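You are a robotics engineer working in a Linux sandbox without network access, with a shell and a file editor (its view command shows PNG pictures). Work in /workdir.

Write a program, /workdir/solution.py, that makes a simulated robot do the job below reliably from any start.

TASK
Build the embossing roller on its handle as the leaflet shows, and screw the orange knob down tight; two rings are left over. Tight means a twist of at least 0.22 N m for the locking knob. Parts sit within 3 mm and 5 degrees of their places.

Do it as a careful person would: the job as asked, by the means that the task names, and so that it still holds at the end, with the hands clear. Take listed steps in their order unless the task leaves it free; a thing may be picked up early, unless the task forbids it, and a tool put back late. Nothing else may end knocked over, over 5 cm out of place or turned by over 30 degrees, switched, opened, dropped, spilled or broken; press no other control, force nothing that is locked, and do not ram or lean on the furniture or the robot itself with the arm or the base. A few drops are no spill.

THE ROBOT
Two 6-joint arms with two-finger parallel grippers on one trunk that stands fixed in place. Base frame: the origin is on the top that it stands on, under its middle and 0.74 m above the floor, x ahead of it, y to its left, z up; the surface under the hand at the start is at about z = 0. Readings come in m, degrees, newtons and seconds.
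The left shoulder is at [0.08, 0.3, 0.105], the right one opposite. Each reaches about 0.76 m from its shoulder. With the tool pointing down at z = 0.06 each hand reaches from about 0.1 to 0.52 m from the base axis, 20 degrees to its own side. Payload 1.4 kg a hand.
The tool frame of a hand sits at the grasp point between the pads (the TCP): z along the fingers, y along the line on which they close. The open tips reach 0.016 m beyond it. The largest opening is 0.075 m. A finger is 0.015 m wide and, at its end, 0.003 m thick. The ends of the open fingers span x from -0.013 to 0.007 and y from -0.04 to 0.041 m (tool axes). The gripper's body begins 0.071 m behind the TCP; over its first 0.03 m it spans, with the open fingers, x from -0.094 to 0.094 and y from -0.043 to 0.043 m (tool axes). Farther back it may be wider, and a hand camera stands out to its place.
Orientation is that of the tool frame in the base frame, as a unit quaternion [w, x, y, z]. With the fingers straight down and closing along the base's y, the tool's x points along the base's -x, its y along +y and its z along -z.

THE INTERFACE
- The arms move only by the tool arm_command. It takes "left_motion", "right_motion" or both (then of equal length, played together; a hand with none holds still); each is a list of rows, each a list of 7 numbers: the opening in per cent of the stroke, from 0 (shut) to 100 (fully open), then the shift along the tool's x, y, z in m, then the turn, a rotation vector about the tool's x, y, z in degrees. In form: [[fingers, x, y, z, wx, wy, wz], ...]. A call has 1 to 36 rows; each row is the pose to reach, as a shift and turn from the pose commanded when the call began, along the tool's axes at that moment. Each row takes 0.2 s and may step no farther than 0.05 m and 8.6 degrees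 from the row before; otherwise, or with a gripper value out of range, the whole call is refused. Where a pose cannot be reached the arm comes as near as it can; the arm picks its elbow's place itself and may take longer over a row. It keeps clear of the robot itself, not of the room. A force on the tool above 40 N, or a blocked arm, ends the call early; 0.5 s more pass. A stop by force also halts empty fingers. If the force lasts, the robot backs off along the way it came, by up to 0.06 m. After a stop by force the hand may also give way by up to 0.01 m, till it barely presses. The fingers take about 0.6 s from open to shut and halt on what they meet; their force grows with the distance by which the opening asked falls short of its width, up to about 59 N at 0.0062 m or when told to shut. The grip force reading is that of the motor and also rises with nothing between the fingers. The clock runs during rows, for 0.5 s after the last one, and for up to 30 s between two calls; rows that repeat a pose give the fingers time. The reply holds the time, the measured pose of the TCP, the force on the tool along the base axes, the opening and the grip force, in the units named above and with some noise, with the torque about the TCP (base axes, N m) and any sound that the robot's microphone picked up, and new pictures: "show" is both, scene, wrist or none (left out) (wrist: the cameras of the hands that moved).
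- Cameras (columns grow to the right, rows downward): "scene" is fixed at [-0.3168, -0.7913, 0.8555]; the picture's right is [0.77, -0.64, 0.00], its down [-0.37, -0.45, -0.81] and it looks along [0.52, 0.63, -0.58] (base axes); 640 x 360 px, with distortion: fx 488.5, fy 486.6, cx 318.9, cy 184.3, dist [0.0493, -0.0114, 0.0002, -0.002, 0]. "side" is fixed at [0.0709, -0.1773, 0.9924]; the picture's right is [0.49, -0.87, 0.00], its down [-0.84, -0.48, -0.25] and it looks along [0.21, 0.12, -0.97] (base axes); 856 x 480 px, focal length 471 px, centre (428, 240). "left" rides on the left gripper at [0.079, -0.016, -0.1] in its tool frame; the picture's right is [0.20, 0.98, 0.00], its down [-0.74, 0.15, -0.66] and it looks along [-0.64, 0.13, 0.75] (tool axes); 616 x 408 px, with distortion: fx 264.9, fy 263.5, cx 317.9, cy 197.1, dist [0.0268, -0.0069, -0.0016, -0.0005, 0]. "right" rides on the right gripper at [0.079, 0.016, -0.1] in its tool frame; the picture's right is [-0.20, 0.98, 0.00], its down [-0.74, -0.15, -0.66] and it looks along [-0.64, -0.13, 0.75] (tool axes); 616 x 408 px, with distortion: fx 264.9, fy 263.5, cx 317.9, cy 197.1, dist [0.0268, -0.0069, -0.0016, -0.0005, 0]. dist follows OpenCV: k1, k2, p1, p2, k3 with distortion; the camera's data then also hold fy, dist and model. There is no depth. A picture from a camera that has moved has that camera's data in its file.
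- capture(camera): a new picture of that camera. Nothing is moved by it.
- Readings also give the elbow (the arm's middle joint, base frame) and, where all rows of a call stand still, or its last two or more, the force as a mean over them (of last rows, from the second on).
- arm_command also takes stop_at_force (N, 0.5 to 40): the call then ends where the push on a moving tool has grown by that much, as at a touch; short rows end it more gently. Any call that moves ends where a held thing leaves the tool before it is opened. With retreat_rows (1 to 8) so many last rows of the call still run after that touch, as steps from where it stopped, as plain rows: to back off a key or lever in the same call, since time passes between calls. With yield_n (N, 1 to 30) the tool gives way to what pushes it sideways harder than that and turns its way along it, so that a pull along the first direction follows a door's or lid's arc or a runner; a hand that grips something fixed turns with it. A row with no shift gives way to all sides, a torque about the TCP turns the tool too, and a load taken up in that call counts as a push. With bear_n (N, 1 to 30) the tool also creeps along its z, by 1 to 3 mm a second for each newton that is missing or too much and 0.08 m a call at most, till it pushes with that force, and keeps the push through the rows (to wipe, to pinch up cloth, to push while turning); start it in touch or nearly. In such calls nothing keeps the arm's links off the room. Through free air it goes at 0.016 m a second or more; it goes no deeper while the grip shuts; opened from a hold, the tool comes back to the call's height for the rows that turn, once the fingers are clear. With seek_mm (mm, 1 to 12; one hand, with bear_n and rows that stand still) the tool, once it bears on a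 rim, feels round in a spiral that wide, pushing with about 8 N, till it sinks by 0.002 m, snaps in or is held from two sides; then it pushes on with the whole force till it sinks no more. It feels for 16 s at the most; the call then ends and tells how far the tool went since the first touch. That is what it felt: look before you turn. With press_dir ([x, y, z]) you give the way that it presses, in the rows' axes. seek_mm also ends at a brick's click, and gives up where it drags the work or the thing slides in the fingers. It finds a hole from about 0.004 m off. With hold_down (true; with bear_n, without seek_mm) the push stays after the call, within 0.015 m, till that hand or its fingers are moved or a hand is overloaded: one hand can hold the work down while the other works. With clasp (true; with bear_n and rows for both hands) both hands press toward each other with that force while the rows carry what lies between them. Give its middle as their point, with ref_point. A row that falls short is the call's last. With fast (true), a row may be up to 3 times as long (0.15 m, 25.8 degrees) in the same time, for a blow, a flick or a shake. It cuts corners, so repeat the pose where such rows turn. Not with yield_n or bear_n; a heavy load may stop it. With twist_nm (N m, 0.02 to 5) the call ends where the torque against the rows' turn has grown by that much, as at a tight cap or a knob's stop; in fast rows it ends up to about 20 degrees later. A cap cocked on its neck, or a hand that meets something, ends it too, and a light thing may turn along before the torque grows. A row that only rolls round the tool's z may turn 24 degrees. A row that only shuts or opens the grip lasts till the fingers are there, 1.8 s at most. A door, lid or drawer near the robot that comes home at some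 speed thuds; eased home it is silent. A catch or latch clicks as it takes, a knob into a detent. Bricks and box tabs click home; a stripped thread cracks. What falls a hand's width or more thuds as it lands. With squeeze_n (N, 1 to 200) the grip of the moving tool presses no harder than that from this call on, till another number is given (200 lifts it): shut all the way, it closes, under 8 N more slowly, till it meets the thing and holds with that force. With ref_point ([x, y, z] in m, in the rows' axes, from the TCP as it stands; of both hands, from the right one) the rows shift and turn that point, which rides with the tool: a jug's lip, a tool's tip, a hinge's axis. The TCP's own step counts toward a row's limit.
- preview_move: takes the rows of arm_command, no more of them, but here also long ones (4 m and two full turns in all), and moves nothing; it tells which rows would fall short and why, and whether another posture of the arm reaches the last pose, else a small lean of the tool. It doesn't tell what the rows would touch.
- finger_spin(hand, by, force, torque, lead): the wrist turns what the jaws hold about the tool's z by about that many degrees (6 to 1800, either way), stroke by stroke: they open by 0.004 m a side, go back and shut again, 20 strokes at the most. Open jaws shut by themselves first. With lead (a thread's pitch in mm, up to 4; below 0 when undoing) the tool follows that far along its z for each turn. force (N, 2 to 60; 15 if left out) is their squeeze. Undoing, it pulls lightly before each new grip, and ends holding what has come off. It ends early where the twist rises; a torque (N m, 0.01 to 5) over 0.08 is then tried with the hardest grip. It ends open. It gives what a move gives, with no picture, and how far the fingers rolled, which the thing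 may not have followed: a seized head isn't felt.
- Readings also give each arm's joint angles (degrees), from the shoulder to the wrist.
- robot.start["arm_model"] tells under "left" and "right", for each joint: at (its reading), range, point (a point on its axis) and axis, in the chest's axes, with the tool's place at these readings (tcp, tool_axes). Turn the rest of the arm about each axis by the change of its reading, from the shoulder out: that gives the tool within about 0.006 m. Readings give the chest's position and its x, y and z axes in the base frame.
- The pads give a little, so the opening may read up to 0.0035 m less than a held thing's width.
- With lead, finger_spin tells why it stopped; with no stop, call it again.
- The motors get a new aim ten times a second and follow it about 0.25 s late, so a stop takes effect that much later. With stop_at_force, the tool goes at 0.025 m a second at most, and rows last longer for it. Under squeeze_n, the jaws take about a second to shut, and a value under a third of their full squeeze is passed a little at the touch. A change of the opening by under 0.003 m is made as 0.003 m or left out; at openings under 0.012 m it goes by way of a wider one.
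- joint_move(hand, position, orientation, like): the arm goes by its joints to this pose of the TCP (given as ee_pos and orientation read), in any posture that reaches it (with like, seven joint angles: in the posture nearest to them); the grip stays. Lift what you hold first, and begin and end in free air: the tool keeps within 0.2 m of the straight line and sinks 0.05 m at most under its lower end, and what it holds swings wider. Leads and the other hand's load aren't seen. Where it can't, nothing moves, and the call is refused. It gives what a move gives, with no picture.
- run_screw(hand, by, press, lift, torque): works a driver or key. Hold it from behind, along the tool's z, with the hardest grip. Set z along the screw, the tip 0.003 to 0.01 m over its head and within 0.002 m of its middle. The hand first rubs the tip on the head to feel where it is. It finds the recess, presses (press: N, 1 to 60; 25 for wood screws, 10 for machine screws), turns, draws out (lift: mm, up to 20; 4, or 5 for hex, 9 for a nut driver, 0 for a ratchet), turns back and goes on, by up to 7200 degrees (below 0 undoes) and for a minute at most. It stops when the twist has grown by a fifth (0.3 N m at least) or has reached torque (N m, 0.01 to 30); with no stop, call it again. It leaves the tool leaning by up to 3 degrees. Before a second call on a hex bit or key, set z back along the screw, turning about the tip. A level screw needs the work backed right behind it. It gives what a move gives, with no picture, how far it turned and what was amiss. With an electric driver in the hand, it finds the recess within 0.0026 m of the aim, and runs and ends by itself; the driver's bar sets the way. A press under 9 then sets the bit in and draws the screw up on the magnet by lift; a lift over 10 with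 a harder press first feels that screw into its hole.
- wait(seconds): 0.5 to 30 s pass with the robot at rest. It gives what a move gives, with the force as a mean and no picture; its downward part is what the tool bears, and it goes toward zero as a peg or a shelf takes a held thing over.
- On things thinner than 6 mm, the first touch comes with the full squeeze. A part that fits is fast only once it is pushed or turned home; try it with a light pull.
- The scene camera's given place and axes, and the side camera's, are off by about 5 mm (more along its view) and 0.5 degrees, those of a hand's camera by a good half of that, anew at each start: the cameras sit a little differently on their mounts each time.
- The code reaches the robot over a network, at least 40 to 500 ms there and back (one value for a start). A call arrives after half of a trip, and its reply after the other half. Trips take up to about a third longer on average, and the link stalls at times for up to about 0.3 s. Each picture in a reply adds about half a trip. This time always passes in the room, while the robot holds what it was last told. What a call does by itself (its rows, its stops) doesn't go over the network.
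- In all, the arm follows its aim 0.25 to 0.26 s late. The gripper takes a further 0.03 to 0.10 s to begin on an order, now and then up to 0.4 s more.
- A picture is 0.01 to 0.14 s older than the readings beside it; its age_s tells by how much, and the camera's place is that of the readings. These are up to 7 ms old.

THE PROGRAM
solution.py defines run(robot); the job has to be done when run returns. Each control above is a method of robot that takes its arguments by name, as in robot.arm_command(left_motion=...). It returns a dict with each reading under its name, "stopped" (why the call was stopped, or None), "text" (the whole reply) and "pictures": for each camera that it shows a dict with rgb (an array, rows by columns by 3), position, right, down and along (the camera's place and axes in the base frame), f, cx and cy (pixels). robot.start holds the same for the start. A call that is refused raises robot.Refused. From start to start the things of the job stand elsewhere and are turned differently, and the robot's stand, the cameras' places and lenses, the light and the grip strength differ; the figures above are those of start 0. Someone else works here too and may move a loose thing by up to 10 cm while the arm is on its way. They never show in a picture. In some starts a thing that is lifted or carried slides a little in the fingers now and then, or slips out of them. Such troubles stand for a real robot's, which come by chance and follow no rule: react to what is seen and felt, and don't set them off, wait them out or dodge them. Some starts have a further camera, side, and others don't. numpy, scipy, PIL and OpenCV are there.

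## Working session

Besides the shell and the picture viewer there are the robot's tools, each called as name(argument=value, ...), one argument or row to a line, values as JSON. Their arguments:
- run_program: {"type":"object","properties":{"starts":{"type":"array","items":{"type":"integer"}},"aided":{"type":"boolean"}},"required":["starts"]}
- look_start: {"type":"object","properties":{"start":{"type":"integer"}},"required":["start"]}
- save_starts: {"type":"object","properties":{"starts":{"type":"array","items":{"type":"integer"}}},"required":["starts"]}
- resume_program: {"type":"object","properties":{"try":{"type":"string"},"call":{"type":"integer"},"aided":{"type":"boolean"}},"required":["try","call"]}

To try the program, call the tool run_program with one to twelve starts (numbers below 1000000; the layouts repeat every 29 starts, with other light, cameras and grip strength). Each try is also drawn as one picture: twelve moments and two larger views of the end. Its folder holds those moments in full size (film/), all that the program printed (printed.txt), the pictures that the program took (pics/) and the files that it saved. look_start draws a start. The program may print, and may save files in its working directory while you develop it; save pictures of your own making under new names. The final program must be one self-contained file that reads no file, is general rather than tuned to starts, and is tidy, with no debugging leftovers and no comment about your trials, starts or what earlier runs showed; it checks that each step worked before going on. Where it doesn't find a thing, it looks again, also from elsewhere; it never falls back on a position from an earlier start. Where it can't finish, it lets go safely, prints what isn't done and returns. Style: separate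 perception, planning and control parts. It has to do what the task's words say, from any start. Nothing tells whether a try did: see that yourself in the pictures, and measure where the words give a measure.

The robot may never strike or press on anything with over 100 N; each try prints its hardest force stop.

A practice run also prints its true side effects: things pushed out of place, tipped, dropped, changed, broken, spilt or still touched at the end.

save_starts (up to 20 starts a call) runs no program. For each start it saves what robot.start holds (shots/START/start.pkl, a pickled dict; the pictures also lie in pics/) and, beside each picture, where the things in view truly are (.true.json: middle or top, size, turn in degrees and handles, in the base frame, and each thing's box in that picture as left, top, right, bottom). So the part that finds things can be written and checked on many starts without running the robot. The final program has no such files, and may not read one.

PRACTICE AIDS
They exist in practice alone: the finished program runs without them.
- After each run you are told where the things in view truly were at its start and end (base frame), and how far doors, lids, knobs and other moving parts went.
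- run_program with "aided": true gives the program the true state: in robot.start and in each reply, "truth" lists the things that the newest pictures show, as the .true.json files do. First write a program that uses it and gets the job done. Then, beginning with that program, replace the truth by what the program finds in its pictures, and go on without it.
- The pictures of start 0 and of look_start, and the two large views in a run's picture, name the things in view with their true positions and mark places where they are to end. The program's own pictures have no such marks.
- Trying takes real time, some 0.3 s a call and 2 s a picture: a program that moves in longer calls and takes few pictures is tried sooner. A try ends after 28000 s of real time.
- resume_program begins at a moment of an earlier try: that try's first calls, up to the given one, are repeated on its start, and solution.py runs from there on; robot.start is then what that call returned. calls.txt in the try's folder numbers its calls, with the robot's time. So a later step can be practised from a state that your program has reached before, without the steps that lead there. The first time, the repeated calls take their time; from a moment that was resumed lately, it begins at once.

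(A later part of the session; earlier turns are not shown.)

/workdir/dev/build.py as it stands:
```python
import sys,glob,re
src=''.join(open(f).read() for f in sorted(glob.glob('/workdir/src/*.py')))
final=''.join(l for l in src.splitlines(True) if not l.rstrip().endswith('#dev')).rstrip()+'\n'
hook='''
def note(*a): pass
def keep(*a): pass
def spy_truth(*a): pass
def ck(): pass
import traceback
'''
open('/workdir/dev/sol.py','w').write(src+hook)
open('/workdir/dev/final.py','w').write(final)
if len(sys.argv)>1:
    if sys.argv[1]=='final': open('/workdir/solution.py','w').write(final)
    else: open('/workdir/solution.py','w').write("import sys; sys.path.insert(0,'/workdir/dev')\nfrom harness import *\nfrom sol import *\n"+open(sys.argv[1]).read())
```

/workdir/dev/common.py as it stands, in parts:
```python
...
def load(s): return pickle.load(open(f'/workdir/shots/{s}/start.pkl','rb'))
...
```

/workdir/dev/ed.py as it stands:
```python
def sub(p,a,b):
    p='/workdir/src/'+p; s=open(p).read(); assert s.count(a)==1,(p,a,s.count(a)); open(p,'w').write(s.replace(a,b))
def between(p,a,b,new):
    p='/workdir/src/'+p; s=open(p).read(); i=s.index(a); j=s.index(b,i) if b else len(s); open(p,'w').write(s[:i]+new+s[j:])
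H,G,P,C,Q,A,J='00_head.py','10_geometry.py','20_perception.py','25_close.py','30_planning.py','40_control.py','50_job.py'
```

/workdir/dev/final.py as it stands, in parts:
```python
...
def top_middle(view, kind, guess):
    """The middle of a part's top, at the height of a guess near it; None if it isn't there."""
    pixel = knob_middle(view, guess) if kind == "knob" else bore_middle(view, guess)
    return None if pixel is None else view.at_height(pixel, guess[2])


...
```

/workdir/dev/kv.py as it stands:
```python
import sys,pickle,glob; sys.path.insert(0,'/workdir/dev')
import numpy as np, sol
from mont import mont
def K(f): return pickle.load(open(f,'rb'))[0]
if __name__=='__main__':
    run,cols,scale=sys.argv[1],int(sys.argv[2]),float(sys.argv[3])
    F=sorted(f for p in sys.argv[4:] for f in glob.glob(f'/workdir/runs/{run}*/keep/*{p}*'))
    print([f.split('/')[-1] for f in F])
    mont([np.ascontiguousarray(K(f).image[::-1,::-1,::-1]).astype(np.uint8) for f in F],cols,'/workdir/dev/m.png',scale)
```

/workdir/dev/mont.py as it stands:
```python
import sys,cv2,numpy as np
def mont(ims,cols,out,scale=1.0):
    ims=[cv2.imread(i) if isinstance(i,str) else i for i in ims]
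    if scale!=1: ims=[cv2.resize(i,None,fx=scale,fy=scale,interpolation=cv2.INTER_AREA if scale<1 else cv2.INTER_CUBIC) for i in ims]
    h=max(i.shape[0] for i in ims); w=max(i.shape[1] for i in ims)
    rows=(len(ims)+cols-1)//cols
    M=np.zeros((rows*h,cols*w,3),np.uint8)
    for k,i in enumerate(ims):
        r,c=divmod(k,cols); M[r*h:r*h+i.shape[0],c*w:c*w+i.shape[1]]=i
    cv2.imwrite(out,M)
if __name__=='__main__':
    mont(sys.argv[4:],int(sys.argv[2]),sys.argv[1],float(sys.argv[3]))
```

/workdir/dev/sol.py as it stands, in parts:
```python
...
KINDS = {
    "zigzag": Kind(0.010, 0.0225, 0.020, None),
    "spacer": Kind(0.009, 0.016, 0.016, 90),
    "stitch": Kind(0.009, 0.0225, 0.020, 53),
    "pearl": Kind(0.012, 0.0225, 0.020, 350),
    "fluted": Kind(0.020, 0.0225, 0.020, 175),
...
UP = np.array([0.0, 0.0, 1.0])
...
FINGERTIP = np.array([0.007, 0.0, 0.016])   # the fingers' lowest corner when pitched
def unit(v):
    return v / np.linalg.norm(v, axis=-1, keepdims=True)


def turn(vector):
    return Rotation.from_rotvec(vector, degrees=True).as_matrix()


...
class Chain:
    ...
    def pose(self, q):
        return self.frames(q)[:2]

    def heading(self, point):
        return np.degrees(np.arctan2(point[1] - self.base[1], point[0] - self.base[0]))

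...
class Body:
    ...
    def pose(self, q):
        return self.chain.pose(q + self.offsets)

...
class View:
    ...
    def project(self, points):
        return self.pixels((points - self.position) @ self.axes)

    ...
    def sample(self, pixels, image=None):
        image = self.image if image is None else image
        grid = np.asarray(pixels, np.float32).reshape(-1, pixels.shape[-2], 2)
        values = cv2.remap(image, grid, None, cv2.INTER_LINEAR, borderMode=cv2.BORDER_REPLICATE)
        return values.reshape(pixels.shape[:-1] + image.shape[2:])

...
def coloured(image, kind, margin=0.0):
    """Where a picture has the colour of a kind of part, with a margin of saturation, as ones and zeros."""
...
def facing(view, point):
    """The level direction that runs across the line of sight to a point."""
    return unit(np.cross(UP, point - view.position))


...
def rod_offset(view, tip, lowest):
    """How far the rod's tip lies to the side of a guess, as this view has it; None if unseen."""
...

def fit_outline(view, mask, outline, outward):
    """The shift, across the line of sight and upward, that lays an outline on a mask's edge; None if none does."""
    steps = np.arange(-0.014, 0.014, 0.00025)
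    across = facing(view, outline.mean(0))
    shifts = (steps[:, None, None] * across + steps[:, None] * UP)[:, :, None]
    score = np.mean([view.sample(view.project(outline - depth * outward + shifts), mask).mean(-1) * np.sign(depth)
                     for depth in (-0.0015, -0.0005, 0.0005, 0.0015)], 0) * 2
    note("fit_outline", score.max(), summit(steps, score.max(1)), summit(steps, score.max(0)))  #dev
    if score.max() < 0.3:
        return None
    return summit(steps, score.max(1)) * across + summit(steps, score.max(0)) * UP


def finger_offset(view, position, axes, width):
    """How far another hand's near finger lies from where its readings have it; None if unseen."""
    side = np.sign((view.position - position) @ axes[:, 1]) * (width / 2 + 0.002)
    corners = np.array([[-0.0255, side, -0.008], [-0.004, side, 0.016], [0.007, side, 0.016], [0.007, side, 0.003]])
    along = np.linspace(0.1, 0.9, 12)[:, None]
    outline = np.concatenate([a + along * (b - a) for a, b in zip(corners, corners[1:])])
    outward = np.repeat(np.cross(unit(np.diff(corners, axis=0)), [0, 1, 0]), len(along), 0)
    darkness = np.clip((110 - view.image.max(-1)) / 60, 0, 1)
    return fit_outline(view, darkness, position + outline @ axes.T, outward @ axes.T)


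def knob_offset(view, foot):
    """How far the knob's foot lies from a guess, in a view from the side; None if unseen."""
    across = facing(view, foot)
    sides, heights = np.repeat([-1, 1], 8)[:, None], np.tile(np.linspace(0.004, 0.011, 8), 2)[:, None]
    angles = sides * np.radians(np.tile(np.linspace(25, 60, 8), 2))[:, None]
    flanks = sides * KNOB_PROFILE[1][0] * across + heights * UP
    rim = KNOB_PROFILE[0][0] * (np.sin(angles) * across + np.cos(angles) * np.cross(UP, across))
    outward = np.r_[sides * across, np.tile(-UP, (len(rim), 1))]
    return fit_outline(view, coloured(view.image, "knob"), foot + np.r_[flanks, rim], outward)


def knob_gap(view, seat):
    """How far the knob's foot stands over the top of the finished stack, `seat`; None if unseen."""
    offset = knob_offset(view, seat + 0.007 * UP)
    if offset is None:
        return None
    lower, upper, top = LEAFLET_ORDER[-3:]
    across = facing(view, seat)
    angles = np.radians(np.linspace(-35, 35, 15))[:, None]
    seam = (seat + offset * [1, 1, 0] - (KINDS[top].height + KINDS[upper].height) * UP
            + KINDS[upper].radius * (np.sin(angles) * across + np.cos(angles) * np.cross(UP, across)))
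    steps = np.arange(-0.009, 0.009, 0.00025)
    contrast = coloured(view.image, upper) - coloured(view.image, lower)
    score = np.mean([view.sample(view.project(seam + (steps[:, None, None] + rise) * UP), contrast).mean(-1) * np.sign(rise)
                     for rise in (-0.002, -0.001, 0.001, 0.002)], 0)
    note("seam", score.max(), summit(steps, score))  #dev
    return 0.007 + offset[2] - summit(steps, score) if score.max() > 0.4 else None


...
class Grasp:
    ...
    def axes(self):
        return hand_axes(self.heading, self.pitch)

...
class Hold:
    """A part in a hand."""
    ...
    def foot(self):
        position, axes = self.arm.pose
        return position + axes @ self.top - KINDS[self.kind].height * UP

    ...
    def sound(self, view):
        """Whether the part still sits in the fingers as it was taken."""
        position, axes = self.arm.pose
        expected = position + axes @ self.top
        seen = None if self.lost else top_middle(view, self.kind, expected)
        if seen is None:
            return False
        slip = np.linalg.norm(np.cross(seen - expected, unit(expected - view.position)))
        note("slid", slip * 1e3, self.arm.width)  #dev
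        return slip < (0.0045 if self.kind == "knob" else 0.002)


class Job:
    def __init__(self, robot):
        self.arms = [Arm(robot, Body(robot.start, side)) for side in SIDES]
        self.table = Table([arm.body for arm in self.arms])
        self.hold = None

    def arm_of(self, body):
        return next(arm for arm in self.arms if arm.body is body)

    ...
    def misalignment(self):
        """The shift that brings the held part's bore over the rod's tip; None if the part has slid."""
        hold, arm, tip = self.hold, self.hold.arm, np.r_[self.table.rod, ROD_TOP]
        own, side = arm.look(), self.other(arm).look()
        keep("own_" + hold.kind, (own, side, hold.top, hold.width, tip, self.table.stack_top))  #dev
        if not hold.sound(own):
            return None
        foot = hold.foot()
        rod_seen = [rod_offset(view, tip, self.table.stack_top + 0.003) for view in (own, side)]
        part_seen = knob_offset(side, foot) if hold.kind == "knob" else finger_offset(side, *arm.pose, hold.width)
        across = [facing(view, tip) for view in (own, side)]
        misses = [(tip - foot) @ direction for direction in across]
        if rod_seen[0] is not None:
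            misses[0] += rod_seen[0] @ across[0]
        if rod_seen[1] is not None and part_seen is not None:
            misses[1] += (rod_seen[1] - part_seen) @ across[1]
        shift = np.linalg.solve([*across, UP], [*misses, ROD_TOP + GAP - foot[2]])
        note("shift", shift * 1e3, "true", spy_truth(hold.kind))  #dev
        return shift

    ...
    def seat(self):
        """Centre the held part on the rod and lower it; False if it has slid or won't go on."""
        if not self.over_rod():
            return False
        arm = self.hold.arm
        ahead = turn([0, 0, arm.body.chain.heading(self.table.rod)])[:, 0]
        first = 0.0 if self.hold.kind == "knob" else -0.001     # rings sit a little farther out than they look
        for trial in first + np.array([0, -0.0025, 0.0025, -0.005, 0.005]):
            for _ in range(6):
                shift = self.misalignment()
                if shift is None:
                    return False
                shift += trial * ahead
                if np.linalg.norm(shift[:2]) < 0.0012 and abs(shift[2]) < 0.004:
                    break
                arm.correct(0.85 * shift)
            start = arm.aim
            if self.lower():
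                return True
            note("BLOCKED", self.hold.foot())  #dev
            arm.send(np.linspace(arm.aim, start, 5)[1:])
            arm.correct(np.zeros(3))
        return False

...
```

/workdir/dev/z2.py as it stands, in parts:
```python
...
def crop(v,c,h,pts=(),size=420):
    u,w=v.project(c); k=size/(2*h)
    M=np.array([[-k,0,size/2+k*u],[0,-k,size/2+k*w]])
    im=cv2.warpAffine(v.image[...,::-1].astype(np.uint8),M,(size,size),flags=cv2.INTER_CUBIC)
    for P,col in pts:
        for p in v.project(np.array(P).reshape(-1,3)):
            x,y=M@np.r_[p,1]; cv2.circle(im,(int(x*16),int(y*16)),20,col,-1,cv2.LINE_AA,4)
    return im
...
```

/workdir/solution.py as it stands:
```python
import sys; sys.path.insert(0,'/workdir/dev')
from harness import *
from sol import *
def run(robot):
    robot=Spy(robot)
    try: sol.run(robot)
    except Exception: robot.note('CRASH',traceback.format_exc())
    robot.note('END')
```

View /workdir/dev/m.png

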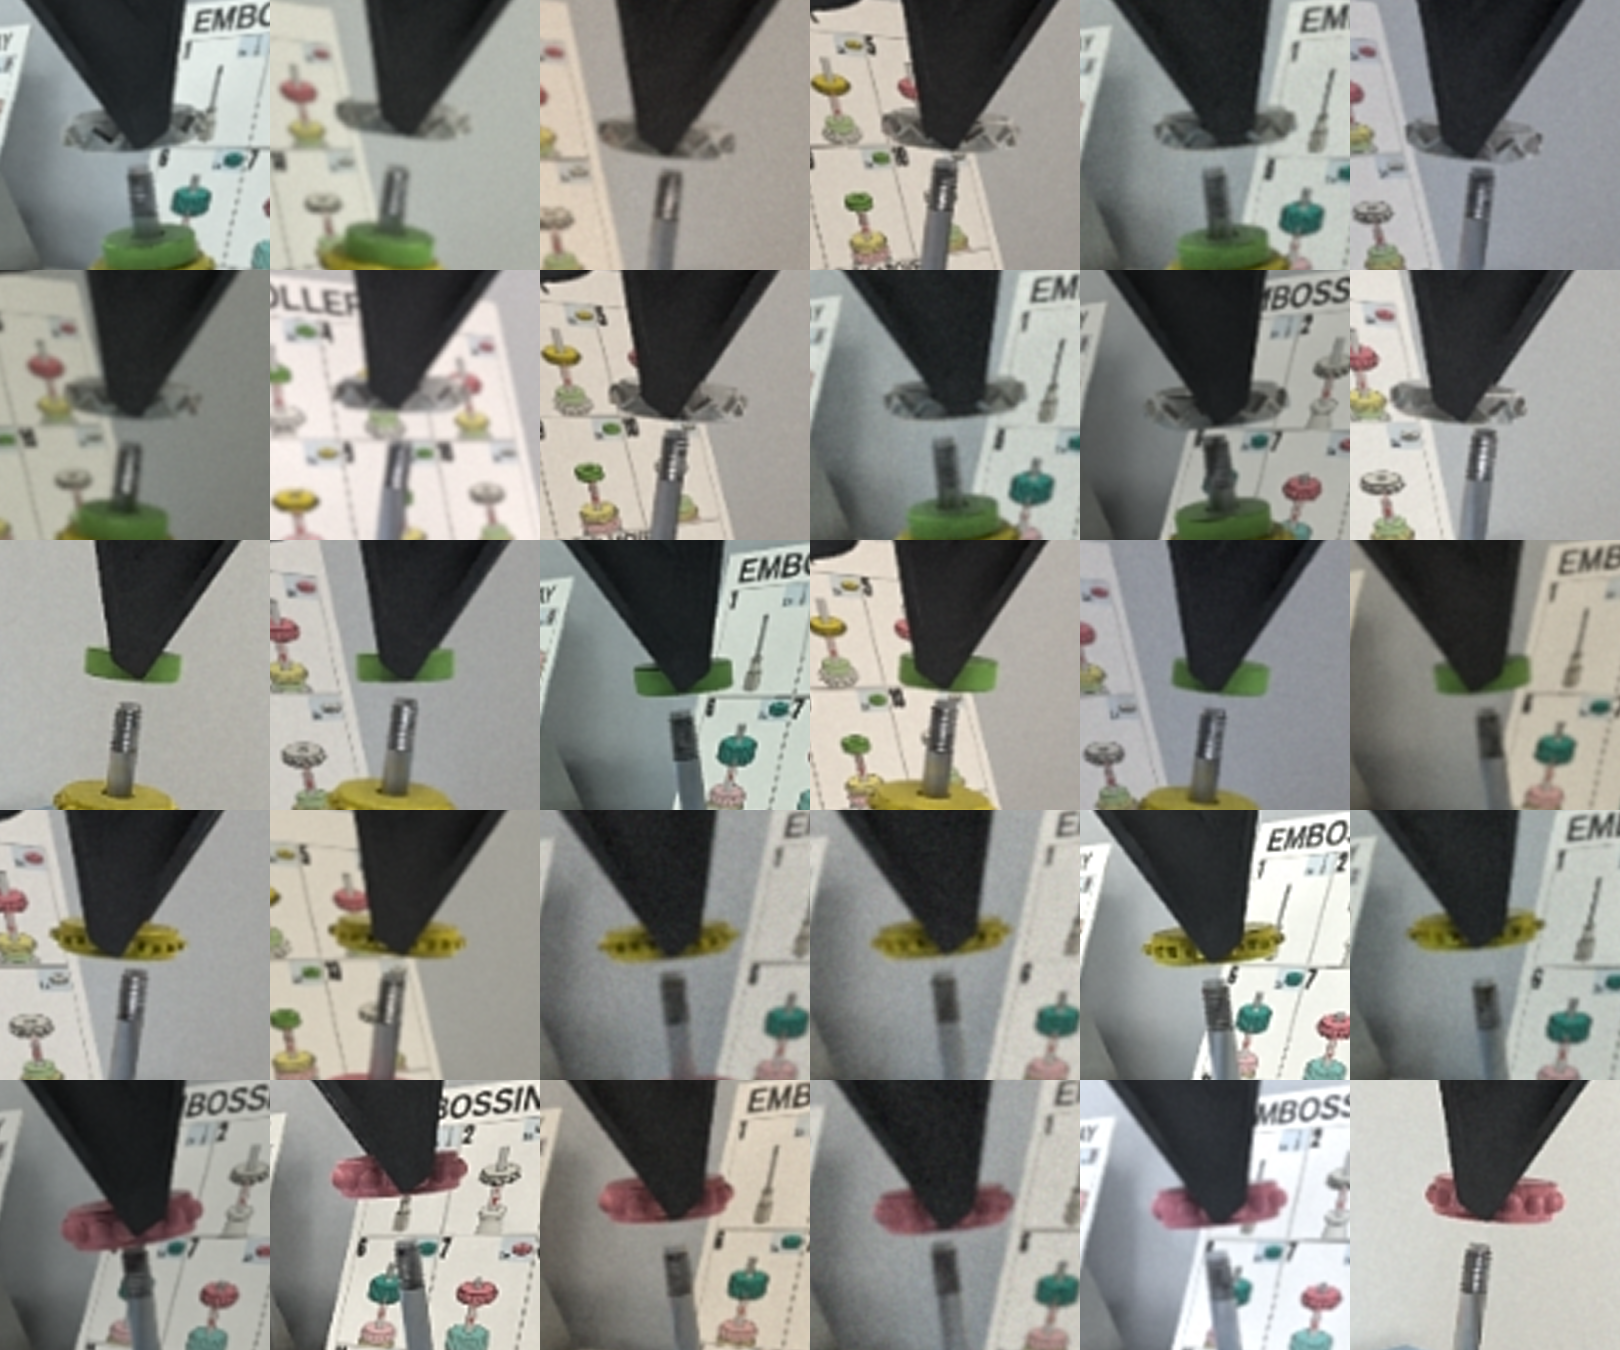

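```bash
cd /workdir/dev; cat > an9.py <<'E'
from kv import *
from sol import *
import collections,re
sol.note=lambda *a:None
def finger2(view, position, axes, width, lo=6, span=22):
    side = np.sign((view.position - position) @ axes[:, 1]) * (width / 2 + 0.002)
    corners = np.array([[-0.0255, side, -0.008], [-0.004, side, 0.016], [0.007, side, 0.016], [0.007, side, 0.003]])
    along = np.linspace(0.1, 0.9, 12)[:, None]
    outline = np.concatenate([a + along * (b - a) for a, b in zip(corners, corners[1:])])
    outward = np.repeat(np.cross(unit(np.diff(corners, axis=0)), [0, 1, 0]), len(along), 0)
    value = view.image.max(-1)
    black = np.percentile(view.sample(view.project(position + (np.linspace([-0.03, side, -0.015], [0.01, side, -0.015], 30)) @ axes.T), value), 30)
    darkness = np.clip(1 - (value - black - lo) / span, 0, 1)
    return fit_outline(view, darkness, position + outline @ axes.T, outward @ axes.T)
def ring2(view, kind, foot):
    shape = KINDS[kind]; across = facing(view, foot)
    sides = np.repeat([-1, 1], 8)[:, None]; along = np.tile(np.linspace(0, 1, 8), 2)[:, None]
    flanks = sides * (shape.radius - 0.0005) * across + (0.35 + 0.3 * along) * shape.height * UP
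    angles = sides * np.radians(35 + 30 * along)
    rim = shape.face * (np.sin(angles) * across + np.cos(angles) * np.cross(UP, across))
    outward = np.r_[sides * across, np.tile(-UP, (len(rim), 1))]
    return fit_outline(view, coloured(view.image, kind), foot + np.r_[flanks, rim], outward)
if __name__=='__main__':
  R=collections.defaultdict(list); seen=set()
  for f in sorted(glob.glob('/workdir/runs/02[12]*/keep/*own_*')):
    kind=f.split('_')[-1][:-4]
    if kind=='knob': continue
    (own,side,top,w,tip,st),T=pickle.load(open(f,'rb'))
    key=(f.split('/')[3],tuple(top.round(6)))
    if sum(k[:2]==key for k in seen)>=2: continue
    seen.add(key+(f,))
    rr=[t for t in T if kind in t['name'] and t['centre'][2]>.2]; h=[t for t in T if 'handle' in t['name']]
    if not rr or not h: continue
    p,A=own.body.pose(own.q); foot=p+A@top-KINDS[kind].height*UP; a=facing(side,tip)
    hd=turn([0,0,own.body.chain.heading(tip)])[:,0]; sg=np.sign(a@hd)
    need=(np.array(h[0]['centre'])-rr[0]['centre'])*[1,1,0]@a
    rod=rod_offset(side,tip,st+.003)
    e=[]
    for o in (finger_offset(side,p,A,w),finger2(side,p,A,w),None if kind=='zigzag' else ring2(side,kind,foot)):
        e.append(np.nan if o is None or rod is None else ((tip-foot+rod-o)@a-need)*sg*1e3)
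    R[kind,own.body.side].append(e+[f])
  pickle.dump(dict(R),open('/tmp/an9.pkl','wb'))
  for k,v in sorted(R.items()):
    e=np.array([x[:3] for x in v]); print(k,len(e),*[f'| med {np.nanmedian(c):.1f} sd {np.nanstd(c):.2f} min {np.nanmin(c):.1f} max {np.nanmax(c):.1f} nan {np.isnan(c).sum()}' for c in e.T if not np.isnan(c).all()])
E
time python3 an9.py
```

```text
('fluted', 'left') 41 | med 1.6 sd 2.71 min -13.4 max 2.9 nan 0 | med 1.8 sd 2.52 min -13.3 max 2.9 nan 0 | med -1.5 sd 0.72 min -2.7 max 0.4 nan 0
('fluted', 'right') 4 | med 2.9 sd 0.53 min 2.1 max 3.5 nan 0 | med 2.8 sd 0.49 min 2.2 max 3.4 nan 0 | med -0.7 sd 0.69 min -1.3 max 0.3 nan 0
('pearl', 'left') 61 | med 1.2 sd 1.78 min -9.8 max 3.4 nan 0 | med 1.4 sd 1.06 min -1.2 max 3.5 nan 0 | med -0.4 sd 0.58 min -2.8 max 0.6 nan 0
('pearl', 'right') 24 | med 1.4 sd 0.88 min -0.3 max 3.3 nan 0 | med 1.5 sd 0.89 min 0.1 max 3.5 nan 0 | med -0.2 sd 0.48 min -1.0 max 0.8 nan 0
('spacer', 'left') 27 | med 1.0 sd 2.84 min -9.5 max 2.8 nan 0 | med 1.3 sd 0.67 min 0.3 max 2.9 nan 0 | med -0.5 sd 0.31 min -1.1 max 0.1 nan 0
('spacer', 'right') 63 | med 1.6 sd 0.73 min 0.0 max 3.1 nan 0 | med 1.6 sd 0.71 min 0.0 max 3.0 nan 0 | med -0.2 sd 0.41 min -1.3 max 0.7 nan 0
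('stitch', 'left') 36 | med 1.3 sd 0.83 min -0.8 max 3.4 nan 0 | med 1.6 sd 0.81 min -0.5 max 3.5 nan 0 | med -0.6 sd 0.86 min -2.6 max 0.7 nan 0
('stitch', 'right') 46 | med 1.3 sd 0.89 min -0.2 max 3.2 nan 0 | med 1.4 sd 0.86 min -0.3 max 3.2 nan 0 | med -0.2 sd 0.74 min -1.8 max 1.5 nan 0
('zigzag', 'left') 30 | med 0.9 sd 0.86 min -0.3 max 3.4 nan 0 | med 1.2 sd 0.86 min -0.1 max 3.5 nan 0
('zigzag', 'right') 55 | med 2.0 sd 1.00 min 0.2 max 4.8 nan 0 | med 2.1 sd 1.00 min 0.4 max 4.8 nan 0
real	2m30.468s
user	1m49.721s
sys	0m42.999s
```

```bash
cd /workdir/dev; cat > z11.py <<'E'
from z2 import *
from an9 import *
R=pickle.load(open('/tmp/an9.pkl','rb')); L=[x for v in R.values() for x in v if abs(x[2])>2.2 or x[1]<-3]
out=[]
for x in L[:15]:
    f=x[3]; kind=f.split('_')[-1][:-4]; (own,side,top,w,tip,st)=K(f); print(np.round(x[:3],1),f[14:])
    p,A=own.body.pose(own.q); foot=p+A@top-KINDS[kind].height*UP; a=facing(side,tip); r=rod_offset(side,tip,st+.003); o=ring2(side,kind,foot); print('   off',o@a*1e3,o[2]*1e3)
    out.append(crop(side,tip+UP*.012,48,[([tip+r+s*a*.0046-UP*z for s in (-1,1) for z in (0,.007,.015)],(0,0,255)),([foot+o+s*a*KINDS[kind].radius+UP*z for s in (-1,0,1) for z in (0,KINDS[kind].height)],(255,0,0))],size=320))
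mont(out,5,'m.png')
E
python3 z11.py
```

```text
[ 2.   2.2 -2.6] 022_start86/keep/0162_own_stitch.pkl
   off -7.1981403274715685 -5.668545395640204
[ 0.5  0.5 -2.8] 022_start93/keep/0192_own_pearl.pkl
   off -2.4943061750910926 -0.8646035969554402
[-0.4 -0.1 -2.7] 021_start61/keep/0279_own_fluted.pkl
   off -7.556092306504389 -1.9305430645052433
[ 1.7  1.9 -2.3] 022_start100/keep/0241_own_fluted.pkl
   off -4.5191804924523735 -1.178107149220673
[ 0.9  1.2 -2.5] 022_start61/keep/0261_own_fluted.pkl
   off -7.963703095862839 -2.554588796358575
[-13.4 -13.3  -0.3] 022_start67/keep/0329_own_fluted.pkl
   off 2.3983066976749807 -11.793186586793539
[-2.1 -1.7 -2.3] 022_start91/keep/0308_own_fluted.pkl
   off -5.715089020356454 -3.184654652971809
[-0.1 -0.2 -2.3] 022_start94/keep/0249_own_fluted.pkl
   off -0.536753270476662 -0.2683565113326224
```

View /workdir/dev/m.png

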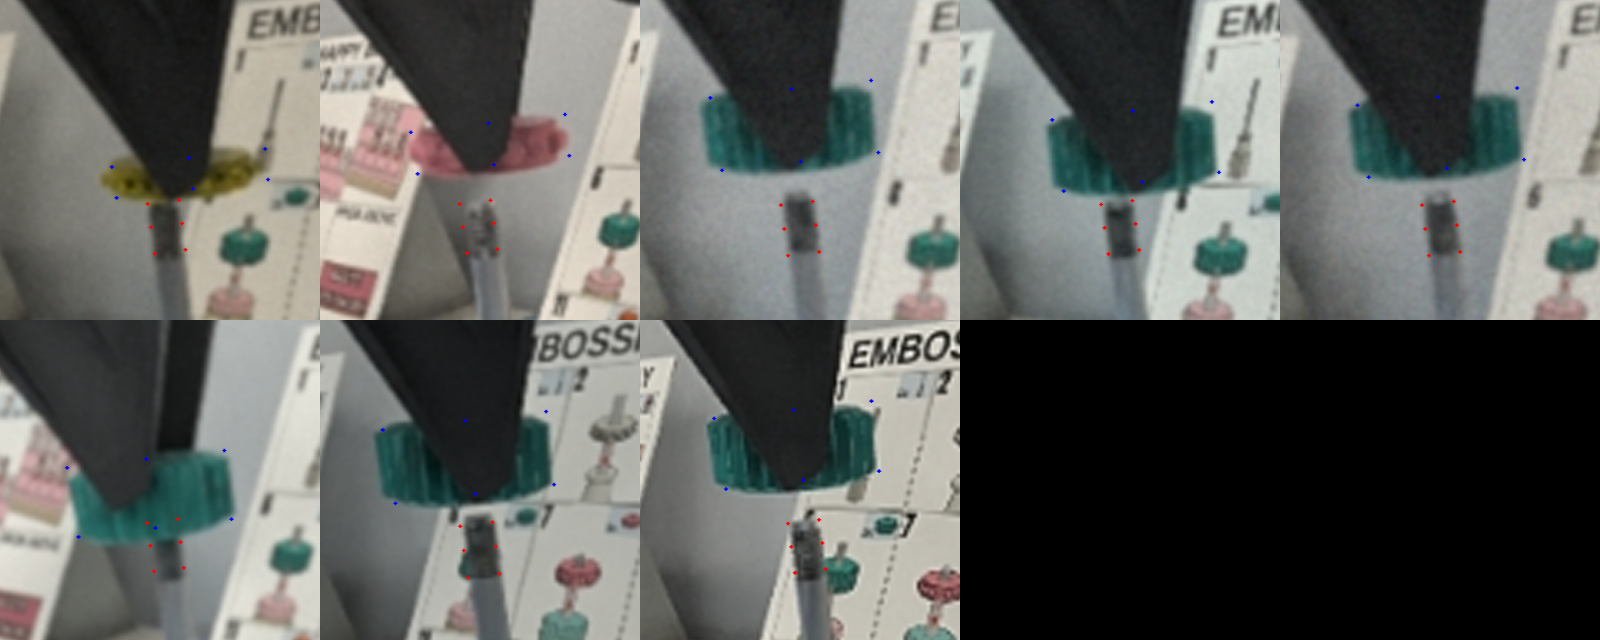

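```bash
cd /workdir/dev; cat > e_3.py <<'E'
from ed import *
sub(C,"def fit_outline(view, mask, outline, outward):","def fit_outline(view, mask, outline, outward, reach=0.014):")
sub(C,"steps = np.arange(-0.014, 0.014, 0.00025)","steps = np.arange(-reach, reach, 0.00025)")
sub(C,"    darkness = np.clip((110 - view.image.max(-1)) / 60, 0, 1)\n",'''    value = view.image.max(-1)
    over_finger = position + np.linspace([-0.03, side, -0.015], [0.01, side, -0.015], 30) @ axes.T
    darkness = np.clip((np.percentile(view.sample(view.project(over_finger), value), 30) + 28 - value) / 22, 0, 1)
''')
between(C,"def knob_offset(","def knob_gap(",'''def part_offset(view, kind, foot):
    """How far a coloured part's foot lies from a guess, in a view from the side; None if unseen."""
    shape, across, mask = KINDS[kind], facing(view, foot), coloured(view.image, kind)
    along = np.linspace(0, 1, 8)[:, None]
    halves = []
    for side in (-1, 1):
        flank = side * (shape.radius - 0.0004) * across + (0.3 + 0.45 * along) * min(shape.height, 0.014) * UP
        angles = side * np.radians(30 + 32 * along)
        rim = shape.face * (np.sin(angles) * across + np.cos(angles) * np.cross(UP, across))
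        halves.append((foot + np.r_[flank, rim], np.repeat([side * across, -UP], len(along), 0)))
    offset = fit_outline(view, mask, *map(np.concatenate, zip(*halves)))
    if offset is None:
        return None
    each = [fit_outline(view, mask, outline + offset, outward, 0.004) for outline, outward in halves]
    return offset if each[0] is None or each[1] is None else offset + np.mean(each, 0)


''')
sub(C,"knob_offset(view, seat + 0.007 * UP)",'part_offset(view, "knob", seat + 0.007 * UP)')
sub(J,'''        part_seen = knob_offset(side, foot) if hold.kind == "knob" else finger_offset(side, *arm.pose, hold.width)
''','''        part_seen = hold.offset(side)
''')
sub(J,'''        return slip < (0.0045 if self.kind == "knob" else 0.002)
''','''        return slip < (0.0045 if self.kind == "knob" else 0.002)

    def offset(self, view):
        """How far the part lies from its place by the readings, in a view from the side; None if unseen."""
        seen = None if KINDS[self.kind].hue is None else part_offset(view, self.kind, self.foot())
        if seen is not None:
            return seen
        position, axes = self.arm.pose
        seen = finger_offset(view, position, axes, self.width)
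        return None if seen is None else seen + 0.0016 * unit(axes[:, 2] * [1, 1, 0])    # rings sit farther out than they look
''')
sub(J,'''        first = 0.0 if self.hold.kind == "knob" else -0.001     # rings sit a little farther out than they look
        for trial in first + np.array([0, -0.0025, 0.0025, -0.005, 0.005]):''','''        for trial in (0, -0.002, 0.002, -0.004, 0.004):''')
E
python3 e_3.py; python3 build.py; cat > an10.py <<'E'
from kv import *
from sol import *
import collections,re,types
sol.note=lambda *a:None
R=collections.defaultdict(list); seen=set()
for f in sorted(f for p in sys.argv[1:] for f in glob.glob(f'/workdir/runs/{p}*/keep/*own_*')):
    kind=f.split('_')[-1][:-4]
    (own,side,top,w,tip,st),T=pickle.load(open(f,'rb'))
    key=(f.split('/')[3],tuple(top.round(6)))
    if sum(k[:2]==key for k in seen)>=2: continue
    seen.add(key+(f,))
    rr=[t for t in T if kind in t['name'] and t['centre'][2]>.2]; h=[t for t in T if 'handle' in t['name']]
    if not rr or not h: continue
    H=Hold(types.SimpleNamespace(pose=own.body.pose(own.q)),kind,0,w,top); foot=H.foot(); a=facing(side,tip)
    hd=turn([0,0,own.body.chain.heading(tip)])[:,0]; sg=np.sign(a@hd)
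    need=(np.array(h[0]['centre'])-rr[0]['centre'])*[1,1,0]@a
    rod=rod_offset(side,tip,st+.003); o=H.offset(side)
    R[kind,own.body.side].append([np.nan if o is None or rod is None else ((tip-foot+rod-o)@a-need)*sg*1e3,np.nan if o is None else (foot[2]+o[2]-(rr[0]['centre'][2]-KINDS[kind].height/2))*1e3,(foot[2]-(rr[0]['centre'][2]-KINDS[kind].height/2))*1e3,f])
pickle.dump(dict(R),open('/tmp/an10.pkl','wb'))
for k,v in sorted(R.items()):
    e=np.array([x[:3] for x in v]); print(k,len(e),*[f'| med {np.nanmedian(c):.1f} sd {np.nanstd(c):.2f} min {np.nanmin(c):.1f} max {np.nanmax(c):.1f} nan {np.isnan(c).sum()}' for c in e.T if not np.isnan(c).all()])
E
time python3 an10.py 021 022
cat > an11.py <<'E'
from kv import *
from sol import *
sol.note=lambda *a:None
for d in sorted(glob.glob('/workdir/runs/02[012]*')):
    C=sorted(glob.glob(d+'/ck_*')); T=pickle.load(open(C[0],'rb')).table; F=sorted(glob.glob(d+'/keep/*gap*'))+(sorted(glob.glob(d+'/keep/*after.pkl'))[-1:]); o=[]
    for f in F:
        v,tr=pickle.load(open(f,'rb')); g=knob_gap(v,np.r_[T.rod,.187]); o.append((g and round(g*1e3,1),[round(t['centre'][2]*1e3-199) for t in tr if 'knob' in t['name']]))
    print(d[14:],*[f'{a}{b}' for a,b in o])
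E
python3 an11.py
```

```text
('fluted', 'left') 41 | med -0.1 sd 0.41 min -0.8 max 0.9 nan 0 | med 1.5 sd 1.60 min -0.7 max 4.5 nan 0 | med 2.9 sd 2.37 min -0.9 max 11.0 nan 0
('fluted', 'right') 4 | med -0.1 sd 0.46 min -0.5 max 0.7 nan 0 | med 2.1 sd 0.35 min 1.8 max 2.7 nan 0 | med 0.6 sd 0.41 min 0.2 max 1.1 nan 0
('knob', 'left') 22 | med 0.2 sd 0.66 min -1.4 max 1.0 nan 0 | med 2.0 sd 1.49 min 0.4 max 5.1 nan 0 | med 4.7 sd 2.15 min -0.5 max 6.1 nan 0
('knob', 'right') 17 | med -0.0 sd 0.36 min -0.8 max 0.8 nan 0 | med 2.1 sd 1.20 min -0.6 max 3.3 nan 0 | med 3.0 sd 1.60 min -0.2 max 5.2 nan 0
('pearl', 'left') 61 | med -0.3 sd 0.48 min -1.6 max 0.7 nan 0 | med 1.4 sd 1.58 min -1.7 max 4.3 nan 0 | med 2.7 sd 2.12 min -1.0 max 7.8 nan 0
('pearl', 'right') 24 | med -0.4 sd 0.51 min -1.4 max 0.7 nan 0 | med 1.8 sd 1.34 min -0.8 max 4.8 nan 0 | med 3.0 sd 1.64 min 0.0 max 6.1 nan 0
('spacer', 'left') 27 | med -0.3 sd 0.33 min -0.8 max 0.5 nan 0 | med 0.7 sd 1.42 min -1.8 max 3.7 nan 0 | med 2.4 sd 2.14 min -0.1 max 7.9 nan 0
('spacer', 'right') 63 | med -0.1 sd 0.33 min -0.8 max 0.7 nan 0 | med 1.4 sd 1.47 min -1.2 max 5.0 nan 0 | med 2.7 sd 1.95 min -0.1 max 6.9 nan 0
('stitch', 'left') 36 | med -0.2 sd 0.35 min -1.0 max 0.6 nan 0 | med 0.4 sd 1.59 min -1.4 max 3.4 nan 0 | med 2.1 sd 2.17 min -0.7 max 6.5 nan 0
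('stitch', 'right') 46 | med -0.0 sd 0.48 min -1.4 max 1.0 nan 0 | med 0.7 sd 1.31 min -2.3 max 3.3 nan 0 | med 2.6 sd 1.48 min 0.2 max 5.6 nan 0
('zigzag', 'left') 30 | med -0.4 sd 0.86 min -1.7 max 1.9 nan 0 | med 2.0 sd 1.35 min -0.3 max 4.0 nan 0 | med 3.5 sd 1.75 min -0.3 max 6.1 nan 0
('zigzag', 'right') 55 | med 0.5 sd 1.00 min -1.2 max 3.2 nan 0 | med 1.9 sd 1.35 min -1.0 max 5.8 nan 0 | med 3.1 sd 1.82 min 0.3 max 6.8 nan 0
020_start31 9.3[9] 0.8[-1]
020_start41 8.8[9] 0.5[-1]
020_start50
020_start66 11.0[9] 1.3[-1]
021_start50
021_start61
021_start63 9.4[9] 0.3[-1]
021_start67
021_start69 10.3[9] 1.6[-1]
021_start73 10.2[9] 1.8[-1]
021_start76 15.7[14] 15.7[14] 9.6[8] 1.7[-1]
021_start77 8.9[9] 1.0[-1]
021_start78 9.8[9]
021_start82 10.5[9] 1.4[0]
021_start85
021_start86
022_start100 10.7[9] 1.0[-1]
022_start50 10.7[9] 0.6[0]
022_start61 10.6[9] 1.0[-1]
022_start67 9.4[9] 0.3[-1]
022_start78 9.9[9] 0.7[-1]
022_start85 10.1[9] -0.3[-1]
022_start86 10.0[9] 0.9[-1]
022_start87 10.6[9] 0.4[-1]
022_start91 10.7[9] 1.3[-1]
022_start93 9.0[9] 0.3[-1]
022_start94 9.9[9] 0.1[-1]
022_start97 9.3[9] 1.4[-1]
real	1m4.845s
user	0m49.336s
sys	0m16.485s
```

```bash
cd /workdir/runs; awk -F'[][ ]' '$2>=870 && $2<=1060' 022_start67/dev.txt | grep  'shift\|BLOCK\|slid \|pick\|width\|MOUNT\|touch' | cut -c1-200; cd ../dev; cat > z12.py <<'E'
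from z2 import *
sol.note=lambda *a:None
out=[]
for pat in sys.argv[1:]:
  for f in sorted(glob.glob('/workdir/runs/'+pat)):
    kind=f.split('_')[-1][:-4]; o,T=pickle.load(open(f,'rb')); v=o if not isinstance(o,tuple) else o[0]
    p,R=v.body.pose(v.q)
    if isinstance(o,tuple): top=o[1] if len(o)==2 else o[2]; c=p+R@top
    else: c=p+R@FINGERTIP+UP*KINDS[kind].height
    s=top_middle(v,kind,c); print(f[14:],[(t['centre'],t.get('tilt')) for t in T if kind in t['name']])
    out.append(crop(v,c,80,[([c],(255,0,255))]+([([s],(0,255,0))] if s is not None else []),size=320))
mont(out,5,'m.png')
E
python3 z12.py '022_start67/keep/09[0-4]*_[lho][oiw][wgn]*spacer*' '022_start91/keep/05[15]*_[lho][oiw][wgn]*spacer*'
```

```text
[880 t1647] pick spacer [0.2152 0.0044] right 0 28 0.001717
[894 t1679] touch z 1.6 miss [-4.0884 -1.0862]
[904 t1692] touch z 1.734 miss [0.0018 0.0843]
[906 t1695] width 0.0317 ahead 2.872
[909 t1703] slid 2.798 0.0317
[924 t1729] pick spacer [0.2152 0.0044] right 0 28 0.001717
[938 t1756] touch z 1.555 miss [-1.3905 -0.3315]
[940 t1758] width 0.0317 ahead 1.207
[943 t1766] slid 2.691 0.0309
[957 t1791] pick spacer [0.2152 0.0044] right 0 28 0.001717
[971 t1816] touch z 1.857 miss [-1.4657 -0.9085]
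[973 t1819] width 0.0309 ahead 1.361
[976 t1827] slid 2.365 0.0309
[990 t1852] pick spacer [0.2152 0.0044] right 0 28 0.001717
[1003 t1875] touch z 2.342 miss [-2.045  -0.8027]
[1005 t1878] width 0.0309 ahead 0.5418
[1008 t1886] slid 2.309 0.0309
[1023 t1912] pick spacer [0.2152 0.0044] right 0 28 0.001717
[1037 t1934] touch z 1.994 miss [-2.2668 -1.9532]
[1039 t1937] width 0.0309 ahead 0.6186
[1042 t1945] slid 1.925 0.0309
[1047 t1958] slid 1.835 0.0309
[1047 t1958] shift [ 5.721  -3.7976 -0.8092] true ([([0.331, -0.057, 0.217], 1, -18.0)], [([0.335, -0.06, 0.103], 0, -90.0)])
[1050 t1963] slid 1.743 0.0309
[1050 t1963] shift [ 1.7215  0.8225 -0.0739] true ([([0.335, -0.061, 0.217], 1, -19.0)], [([0.335, -0.06, 0.103], 0, -90.0)])
022_start67/keep/0904_low_spacer.pkl [([0.335, -0.061, 0.101], 0), ([0.234, 0.004, 0.005], 0)]
022_start67/keep/0906_low_spacer.pkl [([0.335, -0.061, 0.101], 0), ([0.233, 0.004, 0.005], 0)]
022_start67/keep/0909_high_spacer.pkl [([0.335, -0.061, 0.101], 0), ([0.332, -0.059, 0.23], 1)]
022_start67/keep/0938_low_spacer.pkl [([0.335, -0.061, 0.101], 0), ([0.234, 0.005, 0.005], 0)]
022_start67/keep/0940_low_spacer.pkl [([0.335, -0.061, 0.101], 0), ([0.233, 0.005, 0.005], 0)]
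022_start67/keep/0943_high_spacer.pkl [([0.335, -0.061, 0.101], 0), ([0.332, -0.061, 0.226], 1)]
022_start91/keep/0514_own_spacer.pkl [([0.39, -0.001, 0.21], 7), ([0.385, -0.01, 0.101], 0)]
022_start91/keep/0517_own_spacer.pkl [([0.387, -0.009, 0.212], 8), ([0.385, -0.01, 0.101], 0)]
022_start91/keep/0550_low_spacer.pkl [([0.369, 0.139, 0.005], 0), ([0.385, -0.01, 0.101], 0)]
022_start91/keep/0552_low_spacer.pkl [([0.368, 0.137, 0.005], 0), ([0.385, -0.01, 0.101], 0)]
022_start91/keep/0555_high_spacer.pkl [([0.39, -0.018, 0.226], 2), ([0.385, -0.01, 0.101], 0)]
```

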